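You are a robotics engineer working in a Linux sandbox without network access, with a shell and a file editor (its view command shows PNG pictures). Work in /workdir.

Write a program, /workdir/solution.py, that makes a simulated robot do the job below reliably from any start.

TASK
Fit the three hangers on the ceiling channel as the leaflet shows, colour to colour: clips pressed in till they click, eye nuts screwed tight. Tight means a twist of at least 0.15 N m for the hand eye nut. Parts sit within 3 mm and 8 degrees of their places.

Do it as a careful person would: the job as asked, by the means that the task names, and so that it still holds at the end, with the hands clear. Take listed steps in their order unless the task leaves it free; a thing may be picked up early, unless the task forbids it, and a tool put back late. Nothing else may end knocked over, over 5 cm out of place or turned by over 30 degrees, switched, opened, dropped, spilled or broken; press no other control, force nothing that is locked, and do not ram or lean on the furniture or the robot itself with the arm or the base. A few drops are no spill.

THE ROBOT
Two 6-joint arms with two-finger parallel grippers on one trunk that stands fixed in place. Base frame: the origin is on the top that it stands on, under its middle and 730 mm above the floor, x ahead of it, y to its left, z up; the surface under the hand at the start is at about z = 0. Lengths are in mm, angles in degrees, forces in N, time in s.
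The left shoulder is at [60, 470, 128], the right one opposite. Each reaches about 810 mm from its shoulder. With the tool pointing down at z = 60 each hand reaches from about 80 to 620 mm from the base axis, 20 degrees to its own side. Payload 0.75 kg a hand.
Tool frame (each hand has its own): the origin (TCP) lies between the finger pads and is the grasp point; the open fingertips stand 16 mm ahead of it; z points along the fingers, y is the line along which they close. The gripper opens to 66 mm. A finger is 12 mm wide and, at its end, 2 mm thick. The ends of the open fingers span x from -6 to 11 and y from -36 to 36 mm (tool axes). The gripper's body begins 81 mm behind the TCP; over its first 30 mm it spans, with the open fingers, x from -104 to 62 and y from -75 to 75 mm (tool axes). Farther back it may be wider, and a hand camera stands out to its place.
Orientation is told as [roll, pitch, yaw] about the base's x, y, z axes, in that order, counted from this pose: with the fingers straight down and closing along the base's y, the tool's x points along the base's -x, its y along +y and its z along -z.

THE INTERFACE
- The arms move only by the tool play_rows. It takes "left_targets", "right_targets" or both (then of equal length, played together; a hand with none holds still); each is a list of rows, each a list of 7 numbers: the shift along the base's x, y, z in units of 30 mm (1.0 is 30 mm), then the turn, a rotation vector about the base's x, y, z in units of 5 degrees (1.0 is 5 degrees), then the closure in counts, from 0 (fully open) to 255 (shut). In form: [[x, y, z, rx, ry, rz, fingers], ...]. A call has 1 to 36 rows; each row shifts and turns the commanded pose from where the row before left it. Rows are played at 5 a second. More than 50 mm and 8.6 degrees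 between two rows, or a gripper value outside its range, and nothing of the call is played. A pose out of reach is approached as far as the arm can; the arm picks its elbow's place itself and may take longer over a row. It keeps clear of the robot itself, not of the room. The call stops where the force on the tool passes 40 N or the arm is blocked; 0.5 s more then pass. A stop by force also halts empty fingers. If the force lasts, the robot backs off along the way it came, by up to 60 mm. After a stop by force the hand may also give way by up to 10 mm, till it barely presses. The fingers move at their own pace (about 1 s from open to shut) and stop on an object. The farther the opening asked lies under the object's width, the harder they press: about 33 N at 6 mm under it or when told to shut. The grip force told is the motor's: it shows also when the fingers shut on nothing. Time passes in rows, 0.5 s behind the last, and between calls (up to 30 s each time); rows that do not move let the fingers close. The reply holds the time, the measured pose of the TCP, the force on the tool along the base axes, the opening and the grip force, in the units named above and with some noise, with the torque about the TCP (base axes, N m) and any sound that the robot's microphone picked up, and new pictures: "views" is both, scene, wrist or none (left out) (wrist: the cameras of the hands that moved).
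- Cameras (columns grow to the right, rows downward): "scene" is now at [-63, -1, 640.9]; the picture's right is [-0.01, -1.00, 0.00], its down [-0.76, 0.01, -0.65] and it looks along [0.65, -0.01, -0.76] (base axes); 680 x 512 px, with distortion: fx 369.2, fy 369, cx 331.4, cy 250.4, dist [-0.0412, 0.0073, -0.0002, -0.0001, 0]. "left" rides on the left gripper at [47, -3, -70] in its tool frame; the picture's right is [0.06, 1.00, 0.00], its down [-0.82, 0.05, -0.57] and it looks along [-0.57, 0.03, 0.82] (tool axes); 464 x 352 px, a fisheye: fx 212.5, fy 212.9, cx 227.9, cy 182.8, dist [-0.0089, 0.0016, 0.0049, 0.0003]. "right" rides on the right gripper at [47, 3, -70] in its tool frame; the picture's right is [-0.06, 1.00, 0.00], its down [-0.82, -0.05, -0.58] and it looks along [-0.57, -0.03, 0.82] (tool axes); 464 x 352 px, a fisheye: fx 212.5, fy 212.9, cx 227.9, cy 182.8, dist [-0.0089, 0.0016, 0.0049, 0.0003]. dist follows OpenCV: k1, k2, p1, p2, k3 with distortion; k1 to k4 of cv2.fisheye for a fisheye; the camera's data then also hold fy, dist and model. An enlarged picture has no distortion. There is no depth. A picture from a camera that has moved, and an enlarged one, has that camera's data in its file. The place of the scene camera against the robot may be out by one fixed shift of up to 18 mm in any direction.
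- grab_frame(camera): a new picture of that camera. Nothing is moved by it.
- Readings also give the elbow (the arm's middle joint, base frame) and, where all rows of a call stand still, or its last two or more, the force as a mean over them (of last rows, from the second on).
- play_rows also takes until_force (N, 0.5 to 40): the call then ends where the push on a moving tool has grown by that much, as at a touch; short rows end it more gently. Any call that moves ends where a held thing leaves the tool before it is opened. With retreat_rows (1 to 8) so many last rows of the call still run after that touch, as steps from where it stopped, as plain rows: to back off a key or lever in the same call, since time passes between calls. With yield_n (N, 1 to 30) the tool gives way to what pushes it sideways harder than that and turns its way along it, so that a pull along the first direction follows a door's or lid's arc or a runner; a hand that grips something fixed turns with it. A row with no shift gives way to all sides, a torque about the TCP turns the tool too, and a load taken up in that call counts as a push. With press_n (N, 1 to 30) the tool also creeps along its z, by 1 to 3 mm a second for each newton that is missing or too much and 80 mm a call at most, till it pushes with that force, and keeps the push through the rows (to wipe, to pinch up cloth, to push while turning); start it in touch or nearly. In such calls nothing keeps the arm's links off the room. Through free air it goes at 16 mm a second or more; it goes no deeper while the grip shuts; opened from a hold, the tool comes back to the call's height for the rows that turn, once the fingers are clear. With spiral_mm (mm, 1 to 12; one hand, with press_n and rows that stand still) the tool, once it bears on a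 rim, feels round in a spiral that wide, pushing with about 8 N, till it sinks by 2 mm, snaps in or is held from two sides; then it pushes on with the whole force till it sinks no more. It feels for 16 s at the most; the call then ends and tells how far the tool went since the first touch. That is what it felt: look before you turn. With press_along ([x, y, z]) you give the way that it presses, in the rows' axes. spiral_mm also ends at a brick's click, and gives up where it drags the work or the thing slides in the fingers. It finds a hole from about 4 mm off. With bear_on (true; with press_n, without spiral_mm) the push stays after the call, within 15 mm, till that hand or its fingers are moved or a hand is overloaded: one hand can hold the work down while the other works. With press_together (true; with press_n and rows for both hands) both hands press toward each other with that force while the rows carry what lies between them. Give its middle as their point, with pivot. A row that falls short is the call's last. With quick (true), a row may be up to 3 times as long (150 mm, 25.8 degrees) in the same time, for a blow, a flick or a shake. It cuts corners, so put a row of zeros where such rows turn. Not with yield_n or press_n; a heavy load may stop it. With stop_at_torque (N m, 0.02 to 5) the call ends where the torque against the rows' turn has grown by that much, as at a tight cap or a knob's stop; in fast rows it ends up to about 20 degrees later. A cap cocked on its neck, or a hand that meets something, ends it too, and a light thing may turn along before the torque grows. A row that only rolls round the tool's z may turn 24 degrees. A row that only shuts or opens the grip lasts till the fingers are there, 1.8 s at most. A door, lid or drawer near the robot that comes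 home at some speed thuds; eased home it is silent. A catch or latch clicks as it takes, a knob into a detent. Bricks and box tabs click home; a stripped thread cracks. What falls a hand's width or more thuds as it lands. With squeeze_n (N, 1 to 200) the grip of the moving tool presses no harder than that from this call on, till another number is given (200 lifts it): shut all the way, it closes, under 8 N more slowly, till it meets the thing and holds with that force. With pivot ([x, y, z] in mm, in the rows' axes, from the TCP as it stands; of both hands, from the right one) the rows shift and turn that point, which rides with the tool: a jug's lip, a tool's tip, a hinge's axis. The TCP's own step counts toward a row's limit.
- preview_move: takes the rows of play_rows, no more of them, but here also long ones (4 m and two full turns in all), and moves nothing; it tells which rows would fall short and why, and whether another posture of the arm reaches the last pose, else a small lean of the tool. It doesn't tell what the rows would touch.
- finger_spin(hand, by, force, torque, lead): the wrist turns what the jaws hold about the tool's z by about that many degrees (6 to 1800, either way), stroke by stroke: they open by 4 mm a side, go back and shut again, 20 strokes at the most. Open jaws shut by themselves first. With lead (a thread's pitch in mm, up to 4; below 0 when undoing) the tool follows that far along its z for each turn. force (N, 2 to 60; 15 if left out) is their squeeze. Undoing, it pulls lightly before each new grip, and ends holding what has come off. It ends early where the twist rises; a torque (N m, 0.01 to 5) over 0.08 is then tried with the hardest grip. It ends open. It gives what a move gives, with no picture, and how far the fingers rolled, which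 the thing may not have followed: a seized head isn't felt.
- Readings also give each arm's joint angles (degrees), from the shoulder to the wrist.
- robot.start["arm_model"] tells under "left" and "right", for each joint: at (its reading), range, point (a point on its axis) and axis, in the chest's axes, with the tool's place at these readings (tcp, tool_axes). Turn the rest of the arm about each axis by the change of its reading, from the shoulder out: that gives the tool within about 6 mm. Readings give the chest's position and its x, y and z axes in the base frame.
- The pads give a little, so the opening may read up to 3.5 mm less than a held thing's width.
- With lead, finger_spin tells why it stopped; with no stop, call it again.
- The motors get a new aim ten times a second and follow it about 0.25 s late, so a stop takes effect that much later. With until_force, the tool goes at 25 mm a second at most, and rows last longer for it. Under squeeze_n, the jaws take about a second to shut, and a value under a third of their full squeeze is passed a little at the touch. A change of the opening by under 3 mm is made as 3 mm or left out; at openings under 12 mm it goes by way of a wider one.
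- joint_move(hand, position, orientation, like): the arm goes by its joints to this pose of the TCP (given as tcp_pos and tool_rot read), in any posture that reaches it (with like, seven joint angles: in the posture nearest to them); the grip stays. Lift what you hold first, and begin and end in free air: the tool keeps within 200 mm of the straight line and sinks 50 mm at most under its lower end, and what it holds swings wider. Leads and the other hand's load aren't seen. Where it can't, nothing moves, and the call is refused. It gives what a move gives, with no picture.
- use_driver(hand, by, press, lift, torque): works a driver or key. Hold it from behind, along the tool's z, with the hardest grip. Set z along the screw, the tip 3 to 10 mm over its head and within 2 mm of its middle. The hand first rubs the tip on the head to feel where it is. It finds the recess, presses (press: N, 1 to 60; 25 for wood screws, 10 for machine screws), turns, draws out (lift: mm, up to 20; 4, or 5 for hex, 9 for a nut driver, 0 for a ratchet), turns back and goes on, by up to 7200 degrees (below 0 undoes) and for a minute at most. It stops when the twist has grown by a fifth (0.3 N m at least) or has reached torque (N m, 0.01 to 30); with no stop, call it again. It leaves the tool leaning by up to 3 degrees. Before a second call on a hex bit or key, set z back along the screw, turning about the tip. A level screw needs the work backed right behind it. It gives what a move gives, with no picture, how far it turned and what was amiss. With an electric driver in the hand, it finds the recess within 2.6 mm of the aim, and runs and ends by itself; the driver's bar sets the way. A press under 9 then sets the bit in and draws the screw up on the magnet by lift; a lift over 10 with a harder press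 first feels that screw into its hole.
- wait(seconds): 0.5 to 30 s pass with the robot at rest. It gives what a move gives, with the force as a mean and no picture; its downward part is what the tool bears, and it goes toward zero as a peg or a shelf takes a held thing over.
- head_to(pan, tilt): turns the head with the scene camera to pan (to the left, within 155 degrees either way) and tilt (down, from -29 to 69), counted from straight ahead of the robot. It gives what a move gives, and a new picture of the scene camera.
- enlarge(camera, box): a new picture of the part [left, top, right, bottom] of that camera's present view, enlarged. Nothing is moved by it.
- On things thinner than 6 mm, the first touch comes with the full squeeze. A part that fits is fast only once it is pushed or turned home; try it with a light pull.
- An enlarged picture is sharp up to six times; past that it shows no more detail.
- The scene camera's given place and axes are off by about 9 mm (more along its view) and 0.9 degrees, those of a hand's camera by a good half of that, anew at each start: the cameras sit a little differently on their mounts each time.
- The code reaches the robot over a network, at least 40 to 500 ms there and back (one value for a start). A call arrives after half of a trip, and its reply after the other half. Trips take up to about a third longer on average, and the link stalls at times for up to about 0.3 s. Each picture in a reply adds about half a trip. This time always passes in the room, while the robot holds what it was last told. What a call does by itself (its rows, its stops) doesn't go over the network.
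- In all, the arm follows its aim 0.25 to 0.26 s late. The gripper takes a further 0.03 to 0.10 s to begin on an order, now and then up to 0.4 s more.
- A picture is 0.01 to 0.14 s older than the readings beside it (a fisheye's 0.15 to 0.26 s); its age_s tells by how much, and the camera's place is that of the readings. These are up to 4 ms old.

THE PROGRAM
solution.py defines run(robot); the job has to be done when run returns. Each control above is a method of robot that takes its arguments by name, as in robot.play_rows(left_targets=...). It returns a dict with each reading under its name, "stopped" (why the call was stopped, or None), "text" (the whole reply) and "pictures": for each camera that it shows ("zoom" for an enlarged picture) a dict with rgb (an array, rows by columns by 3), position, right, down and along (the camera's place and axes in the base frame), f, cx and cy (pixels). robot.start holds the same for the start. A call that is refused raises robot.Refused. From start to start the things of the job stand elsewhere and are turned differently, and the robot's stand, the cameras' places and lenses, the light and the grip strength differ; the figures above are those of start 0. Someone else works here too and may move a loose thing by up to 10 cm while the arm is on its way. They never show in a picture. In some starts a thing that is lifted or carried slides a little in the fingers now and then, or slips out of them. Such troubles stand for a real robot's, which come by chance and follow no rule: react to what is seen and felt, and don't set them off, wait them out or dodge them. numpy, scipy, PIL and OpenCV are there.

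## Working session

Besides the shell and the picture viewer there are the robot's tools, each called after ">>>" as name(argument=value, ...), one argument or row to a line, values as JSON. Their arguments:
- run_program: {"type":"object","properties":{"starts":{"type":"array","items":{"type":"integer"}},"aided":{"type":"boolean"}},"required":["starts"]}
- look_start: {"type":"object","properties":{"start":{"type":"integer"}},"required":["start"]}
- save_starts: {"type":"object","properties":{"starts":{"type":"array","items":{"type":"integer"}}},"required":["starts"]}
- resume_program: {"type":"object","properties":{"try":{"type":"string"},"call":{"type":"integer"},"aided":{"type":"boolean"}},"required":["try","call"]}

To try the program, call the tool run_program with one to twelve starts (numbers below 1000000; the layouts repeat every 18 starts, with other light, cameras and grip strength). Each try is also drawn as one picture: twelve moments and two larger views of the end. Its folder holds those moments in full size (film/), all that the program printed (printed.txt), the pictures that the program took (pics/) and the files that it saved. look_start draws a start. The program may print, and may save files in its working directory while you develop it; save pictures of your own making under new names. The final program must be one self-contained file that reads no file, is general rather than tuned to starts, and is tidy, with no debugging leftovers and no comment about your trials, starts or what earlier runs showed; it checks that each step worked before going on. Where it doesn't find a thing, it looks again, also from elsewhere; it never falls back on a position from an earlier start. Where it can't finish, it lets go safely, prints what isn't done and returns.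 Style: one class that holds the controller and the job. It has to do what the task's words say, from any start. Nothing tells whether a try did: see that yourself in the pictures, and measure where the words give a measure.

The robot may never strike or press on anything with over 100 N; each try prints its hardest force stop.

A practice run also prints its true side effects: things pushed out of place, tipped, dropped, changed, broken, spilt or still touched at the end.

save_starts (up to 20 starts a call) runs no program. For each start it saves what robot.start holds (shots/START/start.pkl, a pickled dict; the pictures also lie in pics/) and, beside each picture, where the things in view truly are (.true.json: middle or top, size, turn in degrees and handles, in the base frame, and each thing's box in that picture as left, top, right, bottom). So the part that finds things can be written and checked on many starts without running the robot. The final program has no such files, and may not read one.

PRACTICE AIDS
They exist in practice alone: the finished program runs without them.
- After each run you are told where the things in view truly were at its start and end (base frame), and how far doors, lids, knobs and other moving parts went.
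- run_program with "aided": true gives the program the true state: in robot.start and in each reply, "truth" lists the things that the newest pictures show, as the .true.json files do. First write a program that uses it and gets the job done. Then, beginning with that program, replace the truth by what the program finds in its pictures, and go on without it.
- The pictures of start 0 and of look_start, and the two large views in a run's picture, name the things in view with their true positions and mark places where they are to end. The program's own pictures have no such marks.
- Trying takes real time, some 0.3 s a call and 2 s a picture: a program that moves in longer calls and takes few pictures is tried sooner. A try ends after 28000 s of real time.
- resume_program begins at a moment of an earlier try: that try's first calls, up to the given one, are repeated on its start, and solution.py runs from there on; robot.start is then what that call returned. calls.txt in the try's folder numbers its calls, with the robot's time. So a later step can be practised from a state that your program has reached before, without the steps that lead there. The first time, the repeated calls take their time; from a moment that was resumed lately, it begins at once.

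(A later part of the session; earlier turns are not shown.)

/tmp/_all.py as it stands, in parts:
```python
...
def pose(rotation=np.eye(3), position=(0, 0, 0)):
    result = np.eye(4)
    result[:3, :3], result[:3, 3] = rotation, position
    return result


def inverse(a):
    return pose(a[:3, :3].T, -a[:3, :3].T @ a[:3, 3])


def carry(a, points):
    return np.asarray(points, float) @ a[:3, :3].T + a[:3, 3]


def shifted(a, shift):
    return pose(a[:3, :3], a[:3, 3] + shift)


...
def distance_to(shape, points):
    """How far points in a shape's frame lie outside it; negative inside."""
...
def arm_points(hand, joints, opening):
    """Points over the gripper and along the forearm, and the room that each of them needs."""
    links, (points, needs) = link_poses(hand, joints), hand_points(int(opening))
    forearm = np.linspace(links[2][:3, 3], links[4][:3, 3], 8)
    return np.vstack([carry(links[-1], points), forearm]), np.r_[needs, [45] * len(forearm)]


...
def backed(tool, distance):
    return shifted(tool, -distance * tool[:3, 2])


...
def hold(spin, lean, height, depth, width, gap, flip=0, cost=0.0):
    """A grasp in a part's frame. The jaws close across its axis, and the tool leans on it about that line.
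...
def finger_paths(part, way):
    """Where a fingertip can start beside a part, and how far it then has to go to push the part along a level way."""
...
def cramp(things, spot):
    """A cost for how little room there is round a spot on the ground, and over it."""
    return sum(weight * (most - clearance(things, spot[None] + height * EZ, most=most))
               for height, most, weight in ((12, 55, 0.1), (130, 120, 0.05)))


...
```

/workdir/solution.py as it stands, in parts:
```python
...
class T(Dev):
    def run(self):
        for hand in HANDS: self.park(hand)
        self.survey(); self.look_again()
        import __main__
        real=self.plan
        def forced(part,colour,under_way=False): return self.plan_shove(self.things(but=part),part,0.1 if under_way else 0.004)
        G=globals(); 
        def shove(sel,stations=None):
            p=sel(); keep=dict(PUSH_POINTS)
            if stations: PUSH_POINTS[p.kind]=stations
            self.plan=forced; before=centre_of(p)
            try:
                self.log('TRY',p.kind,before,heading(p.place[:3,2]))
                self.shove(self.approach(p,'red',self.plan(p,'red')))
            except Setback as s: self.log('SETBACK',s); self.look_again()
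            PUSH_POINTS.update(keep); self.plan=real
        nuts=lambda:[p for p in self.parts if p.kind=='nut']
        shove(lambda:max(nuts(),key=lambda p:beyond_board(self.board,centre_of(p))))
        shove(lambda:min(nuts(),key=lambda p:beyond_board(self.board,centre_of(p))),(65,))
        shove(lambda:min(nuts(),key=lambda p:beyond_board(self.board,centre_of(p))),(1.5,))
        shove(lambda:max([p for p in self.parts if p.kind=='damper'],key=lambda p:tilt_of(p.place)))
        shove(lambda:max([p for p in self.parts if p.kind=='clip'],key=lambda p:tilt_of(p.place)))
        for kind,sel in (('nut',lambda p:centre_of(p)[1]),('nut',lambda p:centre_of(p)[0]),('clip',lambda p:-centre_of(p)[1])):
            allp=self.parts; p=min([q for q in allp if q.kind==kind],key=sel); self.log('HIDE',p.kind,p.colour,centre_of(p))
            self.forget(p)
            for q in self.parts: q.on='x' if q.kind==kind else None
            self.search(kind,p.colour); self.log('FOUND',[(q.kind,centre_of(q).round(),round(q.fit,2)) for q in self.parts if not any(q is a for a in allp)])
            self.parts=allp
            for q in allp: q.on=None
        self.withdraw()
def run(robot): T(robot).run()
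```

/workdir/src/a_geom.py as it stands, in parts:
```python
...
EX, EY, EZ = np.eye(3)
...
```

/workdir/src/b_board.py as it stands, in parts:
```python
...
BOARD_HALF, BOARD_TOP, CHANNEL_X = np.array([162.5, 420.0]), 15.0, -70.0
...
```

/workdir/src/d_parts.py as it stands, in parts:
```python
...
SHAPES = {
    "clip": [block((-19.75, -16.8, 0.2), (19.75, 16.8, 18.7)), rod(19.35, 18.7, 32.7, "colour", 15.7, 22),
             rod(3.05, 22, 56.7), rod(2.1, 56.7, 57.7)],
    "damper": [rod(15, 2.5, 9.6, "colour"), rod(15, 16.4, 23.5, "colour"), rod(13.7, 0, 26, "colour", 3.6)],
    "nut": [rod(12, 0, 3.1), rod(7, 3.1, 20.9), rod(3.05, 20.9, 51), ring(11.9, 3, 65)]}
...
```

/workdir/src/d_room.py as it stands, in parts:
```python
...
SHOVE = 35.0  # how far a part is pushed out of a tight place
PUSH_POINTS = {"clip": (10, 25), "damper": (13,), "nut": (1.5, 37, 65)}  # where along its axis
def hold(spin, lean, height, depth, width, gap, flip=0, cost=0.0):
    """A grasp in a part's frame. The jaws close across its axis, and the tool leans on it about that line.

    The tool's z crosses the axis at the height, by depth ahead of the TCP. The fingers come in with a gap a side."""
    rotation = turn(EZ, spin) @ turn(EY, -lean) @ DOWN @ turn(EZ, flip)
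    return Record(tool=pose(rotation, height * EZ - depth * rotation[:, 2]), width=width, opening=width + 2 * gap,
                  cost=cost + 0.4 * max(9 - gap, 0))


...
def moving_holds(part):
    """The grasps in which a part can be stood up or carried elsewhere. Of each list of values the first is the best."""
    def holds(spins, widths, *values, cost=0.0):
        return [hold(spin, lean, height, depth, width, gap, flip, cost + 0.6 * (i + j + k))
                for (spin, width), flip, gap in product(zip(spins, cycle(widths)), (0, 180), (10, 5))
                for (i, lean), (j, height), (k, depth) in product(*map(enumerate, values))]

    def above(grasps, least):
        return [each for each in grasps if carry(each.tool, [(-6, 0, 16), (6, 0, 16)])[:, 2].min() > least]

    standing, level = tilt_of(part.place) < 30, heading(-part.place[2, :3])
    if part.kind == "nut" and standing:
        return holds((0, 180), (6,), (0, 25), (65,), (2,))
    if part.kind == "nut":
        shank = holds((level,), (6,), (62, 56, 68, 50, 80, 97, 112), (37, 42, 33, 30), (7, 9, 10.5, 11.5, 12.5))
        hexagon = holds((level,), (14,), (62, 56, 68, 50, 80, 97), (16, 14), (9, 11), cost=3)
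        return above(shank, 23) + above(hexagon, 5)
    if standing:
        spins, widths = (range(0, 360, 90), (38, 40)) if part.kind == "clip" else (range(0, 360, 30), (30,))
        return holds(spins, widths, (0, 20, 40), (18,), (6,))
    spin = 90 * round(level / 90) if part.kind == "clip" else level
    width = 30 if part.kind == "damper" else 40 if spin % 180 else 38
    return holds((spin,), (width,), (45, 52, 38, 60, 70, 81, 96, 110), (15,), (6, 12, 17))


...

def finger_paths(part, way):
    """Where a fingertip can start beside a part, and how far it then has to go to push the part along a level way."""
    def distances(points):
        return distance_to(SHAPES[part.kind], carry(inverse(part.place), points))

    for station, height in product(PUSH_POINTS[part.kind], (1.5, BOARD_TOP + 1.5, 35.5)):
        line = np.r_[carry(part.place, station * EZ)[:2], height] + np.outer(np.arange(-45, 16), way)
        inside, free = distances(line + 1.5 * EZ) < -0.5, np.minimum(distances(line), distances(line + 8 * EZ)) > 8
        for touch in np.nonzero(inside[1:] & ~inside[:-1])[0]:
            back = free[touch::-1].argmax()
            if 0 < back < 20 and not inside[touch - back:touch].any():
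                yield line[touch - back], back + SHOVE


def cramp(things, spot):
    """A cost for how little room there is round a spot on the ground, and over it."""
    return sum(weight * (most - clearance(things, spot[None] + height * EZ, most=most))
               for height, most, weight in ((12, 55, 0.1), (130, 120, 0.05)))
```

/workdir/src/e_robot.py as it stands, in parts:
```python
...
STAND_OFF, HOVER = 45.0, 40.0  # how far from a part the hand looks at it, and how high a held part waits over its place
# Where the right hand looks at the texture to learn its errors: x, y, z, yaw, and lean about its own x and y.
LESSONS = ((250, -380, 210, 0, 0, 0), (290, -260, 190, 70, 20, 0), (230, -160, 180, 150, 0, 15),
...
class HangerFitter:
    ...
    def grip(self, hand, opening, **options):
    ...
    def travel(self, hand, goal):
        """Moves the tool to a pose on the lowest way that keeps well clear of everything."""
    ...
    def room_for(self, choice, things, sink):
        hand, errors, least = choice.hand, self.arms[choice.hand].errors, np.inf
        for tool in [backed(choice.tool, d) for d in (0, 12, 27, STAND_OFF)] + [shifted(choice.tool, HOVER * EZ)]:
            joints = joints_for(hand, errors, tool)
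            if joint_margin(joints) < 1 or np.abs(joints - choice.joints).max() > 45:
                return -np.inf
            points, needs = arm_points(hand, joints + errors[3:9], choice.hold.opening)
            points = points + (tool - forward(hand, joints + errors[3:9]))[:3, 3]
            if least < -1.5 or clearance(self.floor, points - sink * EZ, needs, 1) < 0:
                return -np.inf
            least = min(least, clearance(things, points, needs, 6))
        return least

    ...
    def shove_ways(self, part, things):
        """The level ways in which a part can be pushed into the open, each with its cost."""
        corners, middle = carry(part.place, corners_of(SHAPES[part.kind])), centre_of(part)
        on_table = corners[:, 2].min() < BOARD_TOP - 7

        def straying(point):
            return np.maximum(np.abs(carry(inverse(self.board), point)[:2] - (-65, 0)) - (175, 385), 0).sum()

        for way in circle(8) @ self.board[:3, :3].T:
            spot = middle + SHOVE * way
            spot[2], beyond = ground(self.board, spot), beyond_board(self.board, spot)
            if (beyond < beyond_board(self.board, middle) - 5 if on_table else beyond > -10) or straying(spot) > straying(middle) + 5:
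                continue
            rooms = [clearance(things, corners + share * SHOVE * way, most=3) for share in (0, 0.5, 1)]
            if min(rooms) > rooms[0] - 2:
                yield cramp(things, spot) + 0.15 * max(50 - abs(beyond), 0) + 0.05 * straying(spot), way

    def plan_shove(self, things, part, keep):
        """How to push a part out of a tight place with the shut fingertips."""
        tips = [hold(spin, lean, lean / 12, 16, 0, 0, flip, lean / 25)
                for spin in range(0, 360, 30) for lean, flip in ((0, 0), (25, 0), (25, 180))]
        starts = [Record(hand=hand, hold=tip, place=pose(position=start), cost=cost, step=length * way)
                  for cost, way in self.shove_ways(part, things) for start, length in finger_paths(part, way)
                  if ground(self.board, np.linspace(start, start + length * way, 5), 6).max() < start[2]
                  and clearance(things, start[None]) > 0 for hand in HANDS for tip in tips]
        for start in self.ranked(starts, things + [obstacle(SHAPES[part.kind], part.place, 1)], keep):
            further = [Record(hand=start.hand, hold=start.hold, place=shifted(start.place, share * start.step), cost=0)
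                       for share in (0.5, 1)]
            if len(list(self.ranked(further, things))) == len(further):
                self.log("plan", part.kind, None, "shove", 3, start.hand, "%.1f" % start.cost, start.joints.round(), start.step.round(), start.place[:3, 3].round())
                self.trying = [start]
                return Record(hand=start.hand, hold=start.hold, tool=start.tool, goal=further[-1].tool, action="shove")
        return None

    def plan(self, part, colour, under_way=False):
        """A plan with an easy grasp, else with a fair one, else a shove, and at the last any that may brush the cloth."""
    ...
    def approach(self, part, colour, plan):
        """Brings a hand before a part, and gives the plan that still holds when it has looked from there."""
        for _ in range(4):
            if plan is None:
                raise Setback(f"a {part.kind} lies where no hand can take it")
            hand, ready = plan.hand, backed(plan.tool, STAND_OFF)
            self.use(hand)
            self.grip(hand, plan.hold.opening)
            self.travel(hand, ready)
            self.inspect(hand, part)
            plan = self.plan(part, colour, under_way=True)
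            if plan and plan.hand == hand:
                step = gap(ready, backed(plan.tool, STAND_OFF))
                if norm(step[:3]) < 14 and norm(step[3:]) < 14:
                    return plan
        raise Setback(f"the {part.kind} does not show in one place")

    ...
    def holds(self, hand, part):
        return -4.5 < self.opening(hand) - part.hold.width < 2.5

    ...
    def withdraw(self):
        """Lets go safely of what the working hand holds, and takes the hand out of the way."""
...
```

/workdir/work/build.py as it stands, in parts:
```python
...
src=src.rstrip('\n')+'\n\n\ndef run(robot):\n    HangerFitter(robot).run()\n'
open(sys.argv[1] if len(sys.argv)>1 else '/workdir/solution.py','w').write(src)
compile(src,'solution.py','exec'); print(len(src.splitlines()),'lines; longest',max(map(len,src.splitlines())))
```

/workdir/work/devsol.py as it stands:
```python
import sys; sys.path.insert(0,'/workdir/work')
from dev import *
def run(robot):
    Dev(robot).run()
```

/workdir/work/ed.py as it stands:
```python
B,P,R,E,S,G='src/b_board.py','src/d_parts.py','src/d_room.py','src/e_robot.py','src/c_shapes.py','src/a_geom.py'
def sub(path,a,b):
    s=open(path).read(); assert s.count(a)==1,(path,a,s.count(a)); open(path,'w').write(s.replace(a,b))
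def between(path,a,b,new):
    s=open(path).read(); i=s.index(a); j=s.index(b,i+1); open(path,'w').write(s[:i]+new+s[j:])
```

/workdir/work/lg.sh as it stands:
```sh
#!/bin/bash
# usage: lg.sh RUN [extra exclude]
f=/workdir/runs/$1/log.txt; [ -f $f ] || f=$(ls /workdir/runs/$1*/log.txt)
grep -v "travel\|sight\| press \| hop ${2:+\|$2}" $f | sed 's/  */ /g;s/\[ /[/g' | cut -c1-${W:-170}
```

```bash
cd /workdir; for s in 14 13; do echo "=== $s"; W=200 bash work/lg.sh 036_start$s "scan" ; done; grep -c scan runs/036_start14/log.txt
```

```text
=== 14
 11 9.5 survey -8 56 [(110.0), (0.0), (-111.0)] 
 17 9.5 TRY nut [172.38 -354.3 14.98] -75.77375425003493 
 17 9.5 plan nut None shove 3 right 10.5 [29. -4. 140. -0. 69. -0.] [-31. 31. 0.] [195. -395. 16.] 
 36 90.3 inspect nut [-0.14 0.8 1. ] tilt 83.6 fit 0.47 edges 0.49 o001
 36 90.3 plan nut None shove 3 right 11.7 [39. 1. 134. 2. 71. 7.] [-45. 0. 0.] [184. -351. 16.] 
 41 96.8 inspect nut [-0.19 0.08 0.06] tilt 83.6 fit 0.52 edges 0.58 o002
 41 96.8 plan nut None shove 3 right 11.7 [39. 1. 134. 2. 71. 7.] [-45. 0. 0.] [183. -351. 16.] 
 48 112.9 shoved [0.66 -0.63 0.55 0.03 -0.16 0.09] [1.3, 1.2, -0.7] 
 57 121.0 TRY nut [307.84 -326.51 22.75] 33.58018437203671 
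 57 121.0 plan nut None shove 3 right 6.8 [40. 21. 105. -11. 80. -16.] [31. -31. 0.] [312. -297. 16.] 
 62 154.4 inspect nut [0.12 0.91 -0.34] tilt 96.3 fit 0.52 edges 0.50 o003
 62 154.4 plan nut None shove 3 right 7.0 [41. 21. 104. -11. 80. -16.] [31. -31. 0.] [312. -295. 16.] 
 68 166.4 shoved [-0.18 -3.17 -1.46 -0. 0.09 -0.27] [-3.0, 1.0, 2.2] 
 77 175.1 TRY nut [319.8 -341.6 22.75] 11.183836535429812 
 77 175.1 plan nut None shove 3 right 4.9 [33. -4. 131. -2. 55. 33.] [-0. -47. 0.] [282. -330. 36.] 
 82 206.4 inspect nut [-25.88 -2.42 32.25] tilt 0.0 fit 0.00 edges 0.00 o004
 82 206.4 SETBACK the nut is no longer where it was seen 
 90 213.5 TRY damper [390. -282.38 28. ] 168.93623151610367 
 90 213.5 plan damper None shove 3 right 5.5 [14. 13. 117. 31. 51. -98.] [0. 45. 0.] [390. -306. 16.] 
 95 247.7 inspect damper [-0.76 -0.27 -0.16] tilt 0.7 fit 0.20 edges 0.46 o005
 95 247.7 SETBACK the damper is no longer where it was seen 
 103 256.4 TRY clip [453.71 131.96 36.02] -61.924360394714576 
 103 256.4 plan clip None shove 3 left 7.1 [-26. 37. 76. -27. 71. 104.] [-31. -31. 0.] [466. 170. 16.] 
 123 334.8 inspect clip [-2.61 1.32 7.98] tilt 0.0 fit 0.00 edges 0.00 o006
 123 334.8 SETBACK the clip is no longer where it was seen 
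 131 344.7 HIDE nut None [172.38 -354.34 14.99] 
 138 376.0 search right 290 -420 [] o007
 138 376.0 FOUND [('nut', array([172., -353., 15.]), (0.49))] 
 138 376.0 HIDE nut None [172.38 -354.34 14.99] 
 144 381.9 search right 290 -420 [] o008
 144 381.9 FOUND [('nut', array([172., -353., 15.]), (0.5))] 
 144 381.9 HIDE clip blue [411.03 387.65 29.05] 
 150 388.0 search right 290 -420 [('clip', 'blue')] o009
 156 394.8 search right 270 -230 [('clip', 'blue')] o010
 162 401.5 search right 230 -100 [('clip', 'blue')] o011
 168 410.4 search right 300 -250 [('clip', 'blue')] o012
 175 424.5 search right 330 -400 [('clip', 'blue')] o013
 182 440.2 search right 200 -200 [('clip', 'blue')] o014
 190 456.7 search left 290 -420 [] o015
 190 456.7 FOUND [('clip', array([414., 387., 29.]), (0.54))] 
=== 13
 11 10.3 survey -8 56 [(110.0), (-1.0), (-111.0)] 
 17 10.3 TRY nut [174.54 -140.27 17.72] -100.01117070780226 
 17 10.3 plan nut None shove 3 right 7.1 [69. 12. 109. 0. 58. 9.] [-35. 35. 0.] [196. -118. 36.] 
 36 94.2 inspect nut [0.4 0.22 0.45] tilt 103.3 fit 0.53 edges 0.69 o001
 36 94.2 plan nut None shove 3 right 7.2 [68. 12. 110. -0. 57. 8.] [-35. 35. 0.] [196. -118. 36.] 
 42 109.4 shoved [0.98 0.61 0.45 0.19 -0.09 -0.01] [-0.8, -2.1, 0.2] 
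 51 119.5 TRY nut [439.34 -415.58 22.78] 135.08939711643245 
 51 119.5 plan nut None shove 3 right 6.0 [14. 15. 111. -0. 54. 14.] [-0. -44. 0.] [422. -375. 16.] 
 56 152.9 inspect nut [2.13 -0.43 -1.5 ] tilt 95.4 fit 0.41 edges 0.45 o002
 56 152.9 plan nut None shove 3 right 5.3 [14. 15. 110. -0. 54. 14.] [-0. -43. 0.] [424. -375. 16.] 
 66 177.9 shoved [-1.42 -2.16 -0.96 -0.43 0.37 -0.19] [2.9, 1.6, -0.2] 
 75 186.2 TRY nut [435.41 -451.18 22.78] 133.16323962508656 
 75 186.2 plan nut None shove 3 right 4.9 [4. 35. 76. -11. 91. -24.] [-47. 0. 0.] [475. -479. 36.] 
 80 220.8 inspect nut [-0.17 1.24 -0.23] tilt 97.4 fit 0.61 edges 0.63 o003
 80 220.8 plan nut None shove 3 right 5.8 [4. 35. 76. -11. 91. -24.] [-48. 0. 0.] [474. -478. 36.] 
 88 240.5 shoved [0.16 -0.69 0.7 -0.06 -0.15 -0.14] [3.9, -0.1, -1.7] 
 97 248.6 TRY damper [410.13 62.97 28.06] 164.93820395623942 
 97 248.6 plan damper None shove 3 right 6.1 [49. 46. 60. 19. 55. -49.] [0. 45. 0.] [410. 39. 16.] 
 102 285.7 inspect damper [-0.99 0.2 -0.06] tilt 0.0 fit 0.00 edges 0.00 o004
 102 285.7 SETBACK the damper is no longer where it was seen 
 110 295.7 TRY clip [197.48 76.86 36.22] -69.36367054501432 
 110 295.7 plan clip None shove 3 left 9.8 [-82. 31. 83. 15. 87. 34.] [33. 33. 0.] [169. 73. 36.] 
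 131 380.8 inspect clip [0.5 0.02 -0.32] tilt 81.4 fit 0.63 edges 0.63 o005
 131 380.8 plan clip None shove 3 left 9.8 [-82. 33. 79. 17. 88. 38.] [33. 33. 0.] [170. 73. 36.] 
 140 402.9 shoved [0.08 -1.07 2.03 0.13 -0.04 0.08] [0.2, -3.9, 0.1] 
 149 414.3 HIDE nut None [331.26 -505.99 14.99] 
 156 448.9 search right 290 -420 [] o006
 156 448.9 FOUND [('nut', array([333., -506., 12.]), (0.65))] 
 156 448.9 HIDE nut None [132.65 -133.58 7.75] 
 162 456.2 search right 290 -420 [('nut', None)] o007
 168 464.1 search right 270 -230 [] o008
 168 464.1 FOUND [('nut', array([133., -134., 8.]), (0.52))] 
 168 464.1 HIDE clip blue [348.98 327.42 35.97] 
 174 473.3 search right 290 -420 [('clip', 'blue')] o009
 180 481.4 search right 270 -230 [('clip', 'blue')] o010
 186 489.2 search right 230 -100 [('clip', 'blue')] o011
 192 499.1 search right 300 -250 [('clip', 'blue')] o012
 199 514.4 search right 330 -400 [('clip', 'blue')] o013
 206 531.5 search right 200 -200 [('clip', 'blue')] o014
 214 549.5 search left 290 -420 [] o015
 214 549.5 FOUND [('clip', array([348., 329., 42.]), (0.54))] 
6
```

```bash
cd /workdir; python3 - <<'EOF'
import sys; sys.path.insert(0,'work')
from ed import *
between(R,"def finger_paths(","def cramp(",'''def finger_paths(part, way):
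    """Where a fingertip can start beside a part to push it along a level way, how far it has to go, and a cost."""
    def distances(points):
        return distance_to(SHAPES[part.kind], carry(inverse(part.place), points))

    for station, height in product(PUSH_POINTS[part.kind], (1.5, BOARD_TOP + 1.5, 35.5)):
        line = np.r_[carry(part.place, station * EZ)[:2], height] + np.outer(np.arange(-45, 16), way)
        wall = distances(line[:, None] + np.outer(np.arange(10), EZ))
        overlaps, free = ((wall < 0) * np.arange(10)).max(1), wall.min(1) > 8
        for touch in np.nonzero((overlaps[1:] > 1) & (overlaps[:-1] <= 1))[0]:
            back = free[touch::-1].argmax()
            if 0 < back < 20 and overlaps[touch - back:touch].max() <= 1:
                yield line[touch - back], back + SHOVE, 18 / overlaps[touch:touch + 12].max()


''')
sub(E,'''cost=cost, step=length * way)
                  for cost, way in self.shove_ways(part, things) for start, length in finger_paths(part, way)
''','''cost=cost + risk, step=length * way)
                  for cost, way in self.shove_ways(part, things) for start, length, risk in finger_paths(part, way)
''')
sub(E,"cramp(things, spot) + 0.15 * max(50 - abs(beyond), 0)","cramp(things, spot) + (0.15 if on_table else 0.03) * max(50 - abs(beyond), 0)")
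sub(R,'''    return Record(tool=pose(rotation, height * EZ - depth * rotation[:, 2]), width=width, opening=width + 2 * gap,
                  cost=cost + 0.4 * max(9 - gap, 0))''','''    return Record(tool=pose(rotation, height * EZ - depth * rotation[:, 2]), width=width, opening=width + 2 * gap,
                  cost=cost + 0.4 * max(9 - gap, 0))''')
sub(E,"            self.grip(hand, plan.hold.opening)\n            self.travel(hand, ready)","            self.grip(hand, plan.hold.opening or PEEK)\n            self.travel(hand, ready)")
sub(E,'''        for tool in [backed(choice.tool, d) for d in (0, 12, 27, STAND_OFF)] + [shifted(choice.tool, HOVER * EZ)]:
''','''        for back, up in ((0, 0), (12, 0), (27, 0), (STAND_OFF, 0), (0, HOVER)):
            tool, opening = shifted(backed(choice.tool, back), up * EZ), choice.hold.opening or PEEK * (back == STAND_OFF)
''')
sub(E,"arm_points(hand, joints + errors[3:9], choice.hold.opening)","arm_points(hand, joints + errors[3:9], opening)")
sub(E,"# Where the right hand looks at the texture","PEEK = 40.0  # how far the fingers open for the camera to see between them\n# Where the right hand looks at the texture")
sub(R,'''    return holds((spin,), (width,), (45, 52, 38, 60, 70, 81, 96, 110), (15,), (6, 12, 17))
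''','''    across = holds((spin,), (width,), (45, 52, 38, 60, 70, 81, 96, 110), (15,), (6, 12, 17))
    by_the_ends = [hold(level + lean, 90, 13, 9, 26, gap, flip, 2 + abs(lean) / 20)
                   for lean, gap, flip in product((0, -20, 20, -35, 35), (10, 5), (90, 270))]
    return across + by_the_ends * (part.kind == "damper")
''')
sub(R,'''The jaws close across its axis, and the tool leans on it about that line.''','''The jaws close across its axis, and the tool leans on it about that line, then flips.''')
EOF
(OMP_NUM_THREADS=1 python3 work/t_cov2.py nut 10 parc par > work/o1.txt 2>&1 &
OMP_NUM_THREADS=1 python3 work/t_cov2.py damper 16 parc far > work/o2.txt 2>&1; wait); cat work/o1.txt work/o2.txt | cut -c1-150
python3 - <<'EOF'
s=open('/workdir/solution.py').read()
i=s.index("        for kind,sel in"); j=s.index("        self.withdraw()\ndef run")
s=s[:i]+s[j:]
open('/workdir/work/sol_shove.py','w').write(s)
EOF
cp work/devsol.py solution.py
```

```text
nut parc fail 8 of 10 131s worst 14.8
   -114,13 yaw87 tilt96 z22 r SHOVEr[14.6][-47.   0.]z36.0 SHOVEr[12.9][ 0. 43.]z16.0 2r[5.8 7.2]w14(107,-154) 1r[3.7 3.9]w6(101,-156) 0r[0.0 2.1]w6(2
   -31,-16 yaw-91 tilt96 z22 b SHOVEr[14.6][43.  0.]z16.0 2r[3.6 5.2]w6(443,-142) 1r[3.0 5.0]w6(409,-191) 0r[0.0 2.1]w6(269,-86)
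   -31,90 yaw88 tilt96 z22 g SHOVEr[13.8][43.  0.]z16.0 1l[2.7 4.3]w6(381,124) 0l[0.0 2.1]w6(269,24)
   -113,99 yaw98 tilt96 z22 r SHOVEl[15.6][-35. -35.]z36.0 2l[6.3 7.7]w6(159,-51) 1r[3.0 4.1]w6(153,-82) 0r[0.0 2.1]w6(293,-157)
   -24,3 yaw-89 tilt96 z22 r SHOVEr[14.0][33. 33.]z36.0 2l[5.4 8.0]w6(153,-42) 1r[4.5 3.3]w6(125,-117) 0r[0.0 2.1]w6(293,-157)
   -115,65 yaw91 tilt96 z22 b SHOVEr[13.6][-47.   0.]z36.0 2l[4.8 6.7]w6(154,-52) 1r[3.2 4.0]w6(153,-82) 0r[0.0 2.1]w6(293,-47)
   -115,-111 yaw85 tilt96 z22 r SHOVEr[13.1][-47.   0.]z36.0 1r[2.4 3.9]w6(153,-152) 0r[0.0 2.1]w6(293,-157)
   -23,-10 yaw-91 tilt96 z22 g SHOVEl[12.9][ 33. -33.]z16.0 2r[5.5 8.2]w6(154,98) 1l[1.3 2.8]w6(153,128) 0l[0.0 2.1]w6(293,63)
nut par fail 6 of 10 84s worst 3.5
   -177,83 yaw93 tilt96 z7 r SHOVEl[9.2][-44.   0.]z16.0 1r[3.4 4.5]w6(129,-156) 0r[0.0 2.1]w6(269,-197)
   -179,53 yaw-86 tilt96 z7 r SHOVEl[8.0][-44.   0.]z16.0 1r[4.4 4.3]w6(129,-156) 0r[0.0 2.1]w6(269,-197)
   -177,161 yaw-94 tilt96 z7 r SHOVEl[7.3][-45.   0.]z16.0 2l[3.6 6.4]w6(132,-46) 1r[6.4 5.1]w6(129,-156) 0r[0.0 2.1]w6(269,-197)
   -178,114 yaw93 tilt96 z7 g SHOVEl[6.6][-44.   0.]z16.0 1l[4.9 4.5]w6(237,198) 0l[0.0 2.1]w6(293,63)
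   -181,-41 yaw93 tilt96 z7 b SHOVEr[7.1][-44.   0.]z16.0 1r[1.2 2.9]w6(153,-152) 0r[0.0 2.1]w6(293,-47)
   -177,157 yaw93 tilt96 z7 g SHOVEl[6.6][-44.   0.]z16.0 1l[4.4 4.8]w6(237,198) 0l[0.0 2.1]w6(293,63)
damper parc fail 0 of 16 75s worst 4.3
   
damper far fail 0 of 16 72s worst 1.2
   
```

>>> run_program(
  starts=[18,19,20,31,32,33,22,24,27,30],
)

```text
start 18: the program ran to its end; ended at 1681 s after 882 calls; force stops 0; side effects: none; picture: runs/037_start18/film.png
truly, at the start (base frame, mm): rubber damper middle [464.0, -3.0, 28.0], turned -147.0 degrees; rubber damper middle [481.0, -89.0, 28.0], turned 97.0 degrees; rubber damper middle [469.0, -243.0, 28.0], turned 107.0 degrees; hanger clip middle [192.0, 176.0, 36.0], turned 179.0 degrees; hand eye nut middle [226.0, -336.0, 22.0], turned -23.0 degrees; hanger clip middle [402.0, 357.0, 29.0], turned -5.0 degrees; hand eye nut middle [376.0, -440.0, 22.0], turned -175.0 degrees; hanger clip middle [431.0, 144.0, 36.0], turned 39.0 degrees; hand eye nut middle [343.0, -349.0, 22.0], turned -113.0 degrees; orange work t-shirt middle [542.0, 449.0, 44.0], its own corners (two of the hem, then the upper outer ends) [[550.0, 355.0, 4.0], [523.0, 459.0, 2.0], [671.0, 368.0, 12.0], [483.0, 380.0, 1.0]], the middle of its top edge [574.0, 559.0, 4.0], 12% lying open; ceiling channel middle [278.0, -93.0, 24.0], turned -90.0 degrees; hanger kit board middle [348.0, -93.0, 14.0], turned -90.0 degrees
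truly, at the end (base frame, mm): rubber damper middle [278.0, 17.0, 52.0], turned -160.0 degrees; rubber damper middle [277.0, -94.0, 52.0], turned 114.0 degrees; rubber damper middle [277.0, -204.0, 52.0], turned 125.0 degrees; hanger clip middle [278.0, 17.0, 46.0], turned 90.0 degrees; hand eye nut middle [278.0, -93.0, 105.0], turned -3.0 degrees; hanger clip middle [278.0, -93.0, 46.0], turned -91.0 degrees; hand eye nut middle [278.0, 17.0, 105.0], turned -35.0 degrees; hanger clip middle [278.0, -203.0, 46.0], turned -91.0 degrees; hand eye nut middle [278.0, -203.0, 105.0], turned -65.0 degrees; orange work t-shirt middle [542.0, 449.0, 44.0], its own corners (two of the hem, then the upper outer ends) [[550.0, 355.0, 4.0], [523.0, 459.0, 2.0], [671.0, 368.0, 12.0], [483.0, 380.0, 1.0]], the middle of its top edge [574.0, 559.0, 4.0], 12% lying open
green nut: the nut is no longer where it was seen
blue nut: the nut sits askew in the fingers
blue nut: the nut is no longer where it was seen
blue nut: the nut sits askew in the fingers
all three hangers are fitted and their nuts are tight

start 19: the program ran to its end; ended at 1630 s after 749 calls; force stops 0; side effects: none; picture: runs/037_start19/film.png
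truly, at the start (base frame, mm): rubber damper middle [457.0, -141.0, 28.0], turned 102.0 degrees; rubber damper middle [491.0, -205.0, 28.0], turned -17.0 degrees; rubber damper middle [465.0, 44.0, 28.0], turned -98.0 degrees; hanger clip middle [199.0, -86.0, 36.0], turned 15.0 degrees; hand eye nut middle [204.0, -363.0, 20.0], turned 66.0 degrees; hanger clip middle [418.0, 302.0, 36.0], turned -17.0 degrees; hand eye nut middle [451.0, -430.0, 22.0], turned 158.0 degrees; hanger clip middle [325.0, 156.0, 36.0], turned -132.0 degrees; hand eye nut middle [341.0, -469.0, 22.0], turned 102.0 degrees; orange work t-shirt middle [542.0, 449.0, 44.0], its own corners (two of the hem, then the upper outer ends) [[550.0, 355.0, 4.0], [523.0, 459.0, 2.0], [671.0, 368.0, 12.0], [483.0, 380.0, 1.0]], the middle of its top edge [574.0, 559.0, 4.0], 12% lying open; ceiling channel middle [278.0, -93.0, 24.0], turned -90.0 degrees; hanger kit board middle [348.0, -93.0, 14.0], turned -90.0 degrees
truly, at the end (base frame, mm): rubber damper middle [278.0, 16.0, 52.0], turned 159.0 degrees; rubber damper middle [277.0, -93.0, 52.0], turned -4.0 degrees; rubber damper middle [277.0, -202.0, 52.0], turned 178.0 degrees; hanger clip middle [278.0, 17.0, 46.0], turned 90.0 degrees; hand eye nut middle [278.0, 17.0, 105.0], turned -169.0 degrees; hanger clip middle [278.0, -93.0, 46.0], turned -91.0 degrees; hand eye nut middle [278.0, -93.0, 105.0], turned -11.0 degrees; hanger clip middle [278.0, -203.0, 46.0], turned -90.0 degrees; hand eye nut middle [278.0, -203.0, 105.0], turned -76.0 degrees; orange work t-shirt middle [542.0, 449.0, 44.0], its own corners (two of the hem, then the upper outer ends) [[550.0, 355.0, 4.0], [523.0, 459.0, 2.0], [671.0, 368.0, 12.0], [483.0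, 380.0, 1.0]], the middle of its top edge [574.0, 559.0, 4.0], 12% lying open
green clip: the clip is no longer where it was seen
all three hangers are fitted and their nuts are tight

start 20: the program ran to its end; ended at 1714 s after 785 calls; force stops 0; side effects: none; picture: runs/037_start20/film.png
truly, at the start (base frame, mm): rubber damper middle [407.0, -266.0, 28.0], turned 152.0 degrees; rubber damper middle [377.0, 94.0, 28.0], turned -40.0 degrees; rubber damper middle [435.0, 99.0, 28.0], turned -80.0 degrees; hanger clip middle [115.0, 184.0, 29.0], turned 73.0 degrees; hand eye nut middle [220.0, -364.0, 22.0], turned -147.0 degrees; hanger clip middle [437.0, 284.0, 36.0], turned 103.0 degrees; hand eye nut middle [383.0, -358.0, 22.0], turned -75.0 degrees; hanger clip middle [444.0, 157.0, 36.0], turned 28.0 degrees; hand eye nut middle [474.0, -321.0, 22.0], turned -165.0 degrees; orange work t-shirt middle [542.0, 449.0, 44.0], its own corners (two of the hem, then the upper outer ends) [[550.0, 355.0, 4.0], [523.0, 459.0, 2.0], [671.0, 368.0, 12.0], [483.0, 380.0, 1.0]], the middle of its top edge [574.0, 559.0, 4.0], 12% lying open; ceiling channel middle [278.0, -93.0, 24.0], turned -90.0 degrees; hanger kit board middle [348.0, -93.0, 14.0], turned -90.0 degrees
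truly, at the end (base frame, mm): rubber damper middle [278.0, 17.0, 52.0], turned -126.0 degrees; rubber damper middle [277.0, -94.0, 52.0], turned -33.0 degrees; rubber damper middle [278.0, -204.0, 52.0], turned -142.0 degrees; hanger clip middle [278.0, 16.0, 46.0], turned 90.0 degrees; hand eye nut middle [278.0, 16.0, 105.0], turned 137.0 degrees; hanger clip middle [278.0, -94.0, 46.0], turned -91.0 degrees; hand eye nut middle [278.0, -94.0, 105.0], turned 161.0 degrees; hanger clip middle [278.0, -204.0, 46.0], turned 89.0 degrees; hand eye nut middle [278.0, -204.0, 105.0], turned -43.0 degrees; orange work t-shirt middle [542.0, 449.0, 44.0], its own corners (two of the hem, then the upper outer ends) [[550.0, 355.0, 4.0], [523.0, 459.0, 2.0], [671.0, 368.0, 12.0], [483.0, 380.0, 1.0]], the middle of its top edge [574.0, 559.0, 4.0], 12% lying open
red clip: the clip is no longer where it was seen
all three hangers are fitted and their nuts are tight

start 31: the program ran to its end; ended at 946 s after 436 calls; force stops 0; side effects: none; picture: runs/037_start31/film.png
truly, at the start (base frame, mm): rubber damper middle [491.0, -23.0, 28.0], turned 21.0 degrees; rubber damper middle [357.0, -120.0, 28.0], turned 62.0 degrees; rubber damper middle [419.0, 56.0, 28.0], turned 65.0 degrees; hanger clip middle [207.0, 70.0, 36.0], turned 20.0 degrees; hand eye nut middle [184.0, -147.0, 18.0], turned -28.0 degrees; hanger clip middle [358.0, 320.0, 36.0], turned 90.0 degrees; hand eye nut middle [338.0, -509.0, 18.0], turned 177.0 degrees; hanger clip middle [382.0, 190.0, 36.0], turned -173.0 degrees; hand eye nut middle [448.0, -422.0, 22.0], turned -135.0 degrees; orange work t-shirt middle [542.0, 449.0, 44.0], its own corners (two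 of the hem, then the upper outer ends) [[550.0, 355.0, 4.0], [523.0, 459.0, 2.0], [671.0, 368.0, 12.0], [483.0, 380.0, 1.0]], the middle of its top edge [574.0, 559.0, 4.0], 12% lying open; ceiling channel middle [278.0, -93.0, 24.0], turned -90.0 degrees; hanger kit board middle [348.0, -93.0, 14.0], turned -90.0 degrees; hanger leaflet middle [620.0, -93.0, 133.0], turned -90.0 degrees
truly, at the end (base frame, mm): rubber damper middle [491.0, -23.0, 28.0], turned 21.0 degrees; rubber damper middle [357.0, -120.0, 28.0], turned 62.0 degrees; rubber damper middle [419.0, 56.0, 28.0], turned 65.0 degrees; hanger clip middle [286.0, 25.0, 50.0], turned 89.0 degrees; hand eye nut middle [184.0, -147.0, 18.0], turned -28.0 degrees; hanger clip middle [278.0, -93.0, 46.0], turned -90.0 degrees; hand eye nut middle [338.0, -509.0, 18.0], turned 177.0 degrees; hanger clip middle [278.0, -203.0, 46.0], turned 90.0 degrees; hand eye nut middle [448.0, -422.0, 22.0], turned -135.0 degrees; orange work t-shirt middle [542.0, 449.0, 44.0], its own corners (two of the hem, then the upper outer ends) [[550.0, 355.0, 4.0], [523.0, 459.0, 2.0], [671.0, 368.0, 12.0], [483.0, 380.0, 1.0]], the middle of its top edge [574.0, 559.0, 4.0], 12% lying open
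green clip: the clip has slipped out of the fingers
blue clip: the clip has slipped out of the fingers
green clip: the clip has slipped out of the fingers
green clip: the clip is no longer where it was seen
green clip: the clip is no longer where it was seen
green clip: no clip is to be seen where a hand can take it
green clip: no clip is to be seen where a hand can take it
stopping: not every clip could be fitted
not done: green clip, green damper, blue damper, red damper, green nut, blue nut, red nut

start 32: the program ran to its end; ended at 1896 s after 821 calls; force stops 0; side effects: hg eye green on the floor; picture: runs/037_start32/film.png
truly, at the start (base frame, mm): rubber damper middle [461.0, -87.0, 28.0], turned 39.0 degrees; rubber damper middle [399.0, -277.0, 28.0], turned -163.0 degrees; rubber damper middle [358.0, 81.0, 28.0], turned 164.0 degrees; hanger clip middle [202.0, -164.0, 36.0], turned -55.0 degrees; hand eye nut middle [181.0, -349.0, 16.0], turned 17.0 degrees; hanger clip middle [419.0, 392.0, 29.0], turned -52.0 degrees; hand eye nut middle [450.0, -343.0, 22.0], turned -15.0 degrees; hanger clip middle [463.0, 136.0, 36.0], turned 26.0 degrees; hand eye nut middle [317.0, -320.0, 22.0], turned 125.0 degrees; orange work t-shirt middle [542.0, 449.0, 44.0], its own corners (two of the hem, then the upper outer ends) [[550.0, 355.0, 4.0], [523.0, 459.0, 2.0], [671.0, 368.0, 12.0], [483.0, 380.0, 1.0]], the middle of its top edge [574.0, 559.0, 4.0], 12% lying open; ceiling channel middle [278.0, -93.0, 24.0], turned -90.0 degrees; hanger kit board middle [348.0, -93.0, 14.0], turned -90.0 degrees
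truly, at the end (base frame, mm): rubber damper middle [278.0, 16.0, 52.0], turned 64.0 degrees; rubber damper middle [277.0, -94.0, 52.0], turned -133.0 degrees; rubber damper middle [278.0, -204.0, 52.0], turned 91.0 degrees; hanger clip middle [278.0, 16.0, 46.0], turned -90.0 degrees; hanger clip middle [278.0, -94.0, 46.0], turned -90.0 degrees; hand eye nut middle [278.0, -204.0, 105.0], turned -16.0 degrees; hanger clip middle [278.0, -204.0, 46.0], turned 90.0 degrees; hand eye nut middle [278.0, 16.0, 105.0], turned -172.0 degrees; orange work t-shirt middle [543.0, 448.0, 43.0], its own corners (two of the hem, then the upper outer ends) [[550.0, 355.0, 3.0], [523.0, 459.0, 2.0], [672.0, 369.0, 12.0], [483.0, 380.0, 1.0]], the middle of its top edge [574.0, 559.0, 4.0], 12% lying open
red clip: the clip has slipped out of the fingers
blue nut: the nut sits askew in the fingers
blue nut: the nut has slipped out of the fingers
blue nut: the nut is no longer where it was seen
blue nut: the nut is no longer where it was seen
blue nut: the nut is no longer where it was seen
blue nut: the nut is no longer where it was seen
stopping: not every nut could be fitted
not done: blue nut

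start 33: the program ran to its end; ended at 1276 s after 687 calls; force stops 0; side effects: none; picture: runs/037_start33/film.png
truly, at the start (base frame, mm): rubber damper middle [439.0, 73.0, 28.0], turned -146.0 degrees; rubber damper middle [383.0, -179.0, 28.0], turned 103.0 degrees; rubber damper middle [431.0, -258.0, 28.0], turned 169.0 degrees; hanger clip middle [125.0, 125.0, 29.0], turned 63.0 degrees; hand eye nut middle [164.0, -133.0, 12.0], turned -22.0 degrees; hanger clip middle [357.0, 344.0, 36.0], turned -180.0 degrees; hand eye nut middle [374.0, -337.0, 22.0], turned 145.0 degrees; hanger clip middle [351.0, 211.0, 36.0], turned -139.0 degrees; hand eye nut middle [384.0, -464.0, 20.0], turned -46.0 degrees; orange work t-shirt middle [542.0, 499.0, 44.0], its own corners (two of the hem, then the upper outer ends) [[550.0, 405.0, 4.0], [523.0, 509.0, 2.0], [671.0, 418.0, 12.0], [483.0, 430.0, 1.0]], the middle of its top edge [574.0, 609.0, 4.0], 12% lying open; ceiling channel middle [278.0, -43.0, 24.0], turned -90.0 degrees; hanger kit board middle [348.0, -43.0, 14.0], turned -90.0 degrees
truly, at the end (base frame, mm): rubber damper middle [278.0, 67.0, 52.0], turned -156.0 degrees; rubber damper middle [277.0, -44.0, 52.0], turned 120.0 degrees; rubber damper middle [278.0, -154.0, 52.0], turned -173.0 degrees; hanger clip middle [278.0, 67.0, 46.0], turned 90.0 degrees; hand eye nut middle [278.0, 67.0, 105.0], turned -142.0 degrees; hanger clip middle [278.0, -43.0, 46.0], turned -90.0 degrees; hand eye nut middle [278.0, -43.0, 105.0], turned -56.0 degrees; hanger clip middle [278.0, -153.0, 46.0], turned 90.0 degrees; hand eye nut middle [278.0, -153.0, 105.0], turned 147.0 degrees; orange work t-shirt middle [542.0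, 499.0, 44.0], its own corners (two of the hem, then the upper outer ends) [[550.0, 405.0, 4.0], [523.0, 509.0, 2.0], [671.0, 418.0, 12.0], [483.0, 430.0, 1.0]], the middle of its top edge [574.0, 609.0, 4.0], 12% lying open
all three hangers are fitted and their nuts are tight

start 22: the program ran to its end; ended at 1483 s after 798 calls; force stops 0; side effects: none; picture: runs/037_start22/film.png
truly, at the start (base frame, mm): rubber damper middle [478.0, -9.0, 28.0], turned -70.0 degrees; rubber damper middle [354.0, -169.0, 28.0], turned -40.0 degrees; rubber damper middle [409.0, 48.0, 28.0], turned 105.0 degrees; hanger clip middle [162.0, 211.0, 21.0], turned 134.0 degrees; hand eye nut middle [179.0, -276.0, 16.0], turned -93.0 degrees; hanger clip middle [368.0, 310.0, 36.0], turned 115.0 degrees; hand eye nut middle [322.0, -403.0, 22.0], turned -166.0 degrees; hanger clip middle [486.0, 205.0, 36.0], turned -87.0 degrees; hand eye nut middle [469.0, -318.0, 22.0], turned 61.0 degrees; orange work t-shirt middle [542.0, 449.0, 44.0], its own corners (two of the hem, then the upper outer ends) [[550.0, 355.0, 4.0], [523.0, 459.0, 2.0], [671.0, 368.0, 12.0], [483.0, 380.0, 1.0]], the middle of its top edge [574.0, 559.0, 4.0], 12% lying open; ceiling channel middle [278.0, -93.0, 24.0], turned -90.0 degrees; hanger kit board middle [348.0, -93.0, 14.0], turned -90.0 degrees
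truly, at the end (base frame, mm): rubber damper middle [278.0, 16.0, 52.0], turned -99.0 degrees; rubber damper middle [278.0, -94.0, 52.0], turned -41.0 degrees; rubber damper middle [277.0, -204.0, 52.0], turned 45.0 degrees; hanger clip middle [278.0, 17.0, 46.0], turned -90.0 degrees; hand eye nut middle [278.0, 17.0, 105.0], turned 164.0 degrees; hanger clip middle [278.0, -93.0, 46.0], turned -90.0 degrees; hand eye nut middle [278.0, -203.0, 105.0], turned -81.0 degrees; hanger clip middle [278.0, -203.0, 46.0], turned -90.0 degrees; hand eye nut middle [278.0, -93.0, 105.0], turned 162.0 degrees; orange work t-shirt middle [542.0, 449.0, 44.0], its own corners (two of the hem, then the upper outer ends) [[550.0, 355.0, 4.0], [523.0, 459.0, 2.0], [671.0, 368.0, 12.0], [483.0, 380.0, 1.0]], the middle of its top edge [574.0, 559.0, 4.0], 12% lying open
all three hangers are fitted and their nuts are tight

start 24: the program ran to its end; ended at 1565 s after 813 calls; force stops 0; side effects: none; picture: runs/037_start24/film.png
truly, at the start (base frame, mm): rubber damper middle [452.0, 66.0, 28.0], turned 53.0 degrees; rubber damper middle [487.0, -234.0, 28.0], turned 147.0 degrees; rubber damper middle [398.0, -134.0, 28.0], turned 130.0 degrees; hanger clip middle [231.0, 142.0, 36.0], turned 70.0 degrees; hand eye nut middle [183.0, -150.0, 17.0], turned -93.0 degrees; hanger clip middle [379.0, 263.0, 36.0], turned -147.0 degrees; hand eye nut middle [345.0, -388.0, 22.0], turned 149.0 degrees; hanger clip middle [306.0, 140.0, 36.0], turned 23.0 degrees; hand eye nut middle [449.0, -368.0, 22.0], turned 44.0 degrees; ceiling channel middle [278.0, -93.0, 24.0], turned -90.0 degrees; hanger kit board middle [348.0, -93.0, 14.0], turned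 -90.0 degrees; hanger leaflet middle [620.0, -93.0, 133.0], turned -90.0 degrees
truly, at the end (base frame, mm): rubber damper middle [278.0, 17.0, 52.0], turned 39.0 degrees; rubber damper middle [278.0, -94.0, 52.0], turned 164.0 degrees; rubber damper middle [277.0, -203.0, 52.0], turned 145.0 degrees; hanger clip middle [278.0, 17.0, 46.0], turned -90.0 degrees; hand eye nut middle [278.0, -93.0, 105.0], turned -53.0 degrees; hanger clip middle [278.0, -93.0, 46.0], turned 89.0 degrees; hand eye nut middle [278.0, -203.0, 105.0], turned 144.0 degrees; hanger clip middle [278.0, -203.0, 46.0], turned -91.0 degrees; hand eye nut middle [278.0, 17.0, 105.0], turned 161.0 degrees; orange work t-shirt middle [542.0, 449.0, 44.0], its own corners (two of the hem, then the upper outer ends) [[550.0, 355.0, 4.0], [523.0, 459.0, 2.0], [671.0, 368.0, 12.0], [483.0, 380.0, 1.0]], the middle of its top edge [574.0, 559.0, 4.0], 12% lying open
red clip: the arm does not get where it is sent
green nut: the nut is no longer where it was seen
all three hangers are fitted and their nuts are tight

start 27: the program ran to its end; ended at 1765 s after 827 calls; force stops 0; side effects: none; picture: runs/037_start27/film.png
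truly, at the start (base frame, mm): rubber damper middle [428.0, -150.0, 28.0], turned -100.0 degrees; rubber damper middle [457.0, 55.0, 28.0], turned -122.0 degrees; rubber damper middle [364.0, -2.0, 28.0], turned 23.0 degrees; hanger clip middle [259.0, 133.0, 36.0], turned 147.0 degrees; hand eye nut middle [185.0, -349.0, 18.0], turned -136.0 degrees; hanger clip middle [325.0, 333.0, 35.0], turned 126.0 degrees; hand eye nut middle [404.0, -379.0, 22.0], turned -114.0 degrees; hanger clip middle [329.0, 172.0, 36.0], turned -167.0 degrees; hand eye nut middle [481.0, -369.0, 22.0], turned 93.0 degrees; orange work t-shirt middle [542.0, 449.0, 44.0], its own corners (two of the hem, then the upper outer ends) [[550.0, 355.0, 4.0], [523.0, 459.0, 2.0], [671.0, 368.0, 12.0], [483.0, 380.0, 1.0]], the middle of its top edge [574.0, 559.0, 4.0], 12% lying open; ceiling channel middle [278.0, -93.0, 24.0], turned -90.0 degrees; hanger kit board middle [348.0, -93.0, 14.0], turned -90.0 degrees
truly, at the end (base frame, mm): rubber damper middle [278.0, 16.0, 52.0], turned -29.0 degrees; rubber damper middle [277.0, -94.0, 52.0], turned 179.0 degrees; rubber damper middle [278.0, -204.0, 52.0], turned 15.0 degrees; hanger clip middle [278.0, 16.0, 46.0], turned -90.0 degrees; hand eye nut middle [278.0, 16.0, 105.0], turned -166.0 degrees; hanger clip middle [278.0, -94.0, 46.0], turned -89.0 degrees; hand eye nut middle [278.0, -94.0, 105.0], turned 155.0 degrees; hanger clip middle [278.0, -204.0, 46.0], turned -90.0 degrees; hand eye nut middle [278.0, -204.0, 105.0], turned -17.0 degrees; orange work t-shirt middle [542.0, 449.0, 44.0], its own corners (two of the hem, then the upper outer ends) [[550.0, 355.0, 4.0], [523.0, 459.0, 2.0], [671.0, 368.0, 12.0],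 [483.0, 380.0, 1.0]], the middle of its top edge [574.0, 559.0, 4.0], 12% lying open
green clip: the clip has slipped out of the fingers
red clip: the clip has slipped out of the fingers
green clip: the clip has slipped out of the fingers
all three hangers are fitted and their nuts are tight

start 30: the program ran to its end; ended at 1486 s after 708 calls; force stops 0; side effects: none; picture: runs/037_start30/film.png
truly, at the start (base frame, mm): rubber damper middle [408.0, 88.0, 28.0], turned -166.0 degrees; rubber damper middle [337.0, -87.0, 28.0], turned -17.0 degrees; rubber damper middle [421.0, 6.0, 28.0], turned -33.0 degrees; hanger clip middle [162.0, 82.0, 29.0], turned 108.0 degrees; hand eye nut middle [180.0, -205.0, 17.0], turned 108.0 degrees; hanger clip middle [455.0, 245.0, 36.0], turned -130.0 degrees; hand eye nut middle [349.0, -340.0, 22.0], turned -2.0 degrees; hanger clip middle [353.0, 172.0, 36.0], turned 79.0 degrees; hand eye nut middle [380.0, -479.0, 22.0], turned 69.0 degrees; orange work t-shirt middle [542.0, 449.0, 44.0], its own corners (two of the hem, then the upper outer ends) [[550.0, 355.0, 4.0], [523.0, 459.0, 2.0], [671.0, 368.0, 12.0], [483.0, 380.0, 1.0]], the middle of its top edge [574.0, 559.0, 4.0], 12% lying open; ceiling channel middle [278.0, -93.0, 24.0], turned -90.0 degrees; hanger kit board middle [348.0, -93.0, 14.0], turned -90.0 degrees
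truly, at the end (base frame, mm): rubber damper middle [278.0, 17.0, 52.0], turned -157.0 degrees; rubber damper middle [278.0, -94.0, 52.0], turned 1.0 degrees; rubber damper middle [277.0, -204.0, 52.0], turned -35.0 degrees; hanger clip middle [278.0, 17.0, 46.0], turned 90.0 degrees; hand eye nut middle [278.0, 17.0, 105.0], turned -175.0 degrees; hanger clip middle [278.0, -93.0, 46.0], turned 90.0 degrees; hand eye nut middle [278.0, -93.0, 105.0], turned 140.0 degrees; hanger clip middle [278.0, -203.0, 46.0], turned -91.0 degrees; hand eye nut middle [278.0, -203.0, 105.0], turned -32.0 degrees; orange work t-shirt middle [542.0, 449.0, 44.0], its own corners (two of the hem, then the upper outer ends) [[550.0, 355.0, 4.0], [523.0, 459.0, 2.0], [671.0, 368.0, 12.0], [483.0, 380.0, 1.0]], the middle of its top edge [574.0, 559.0, 4.0], 12% lying open
all three hangers are fitted and their nuts are tight
```

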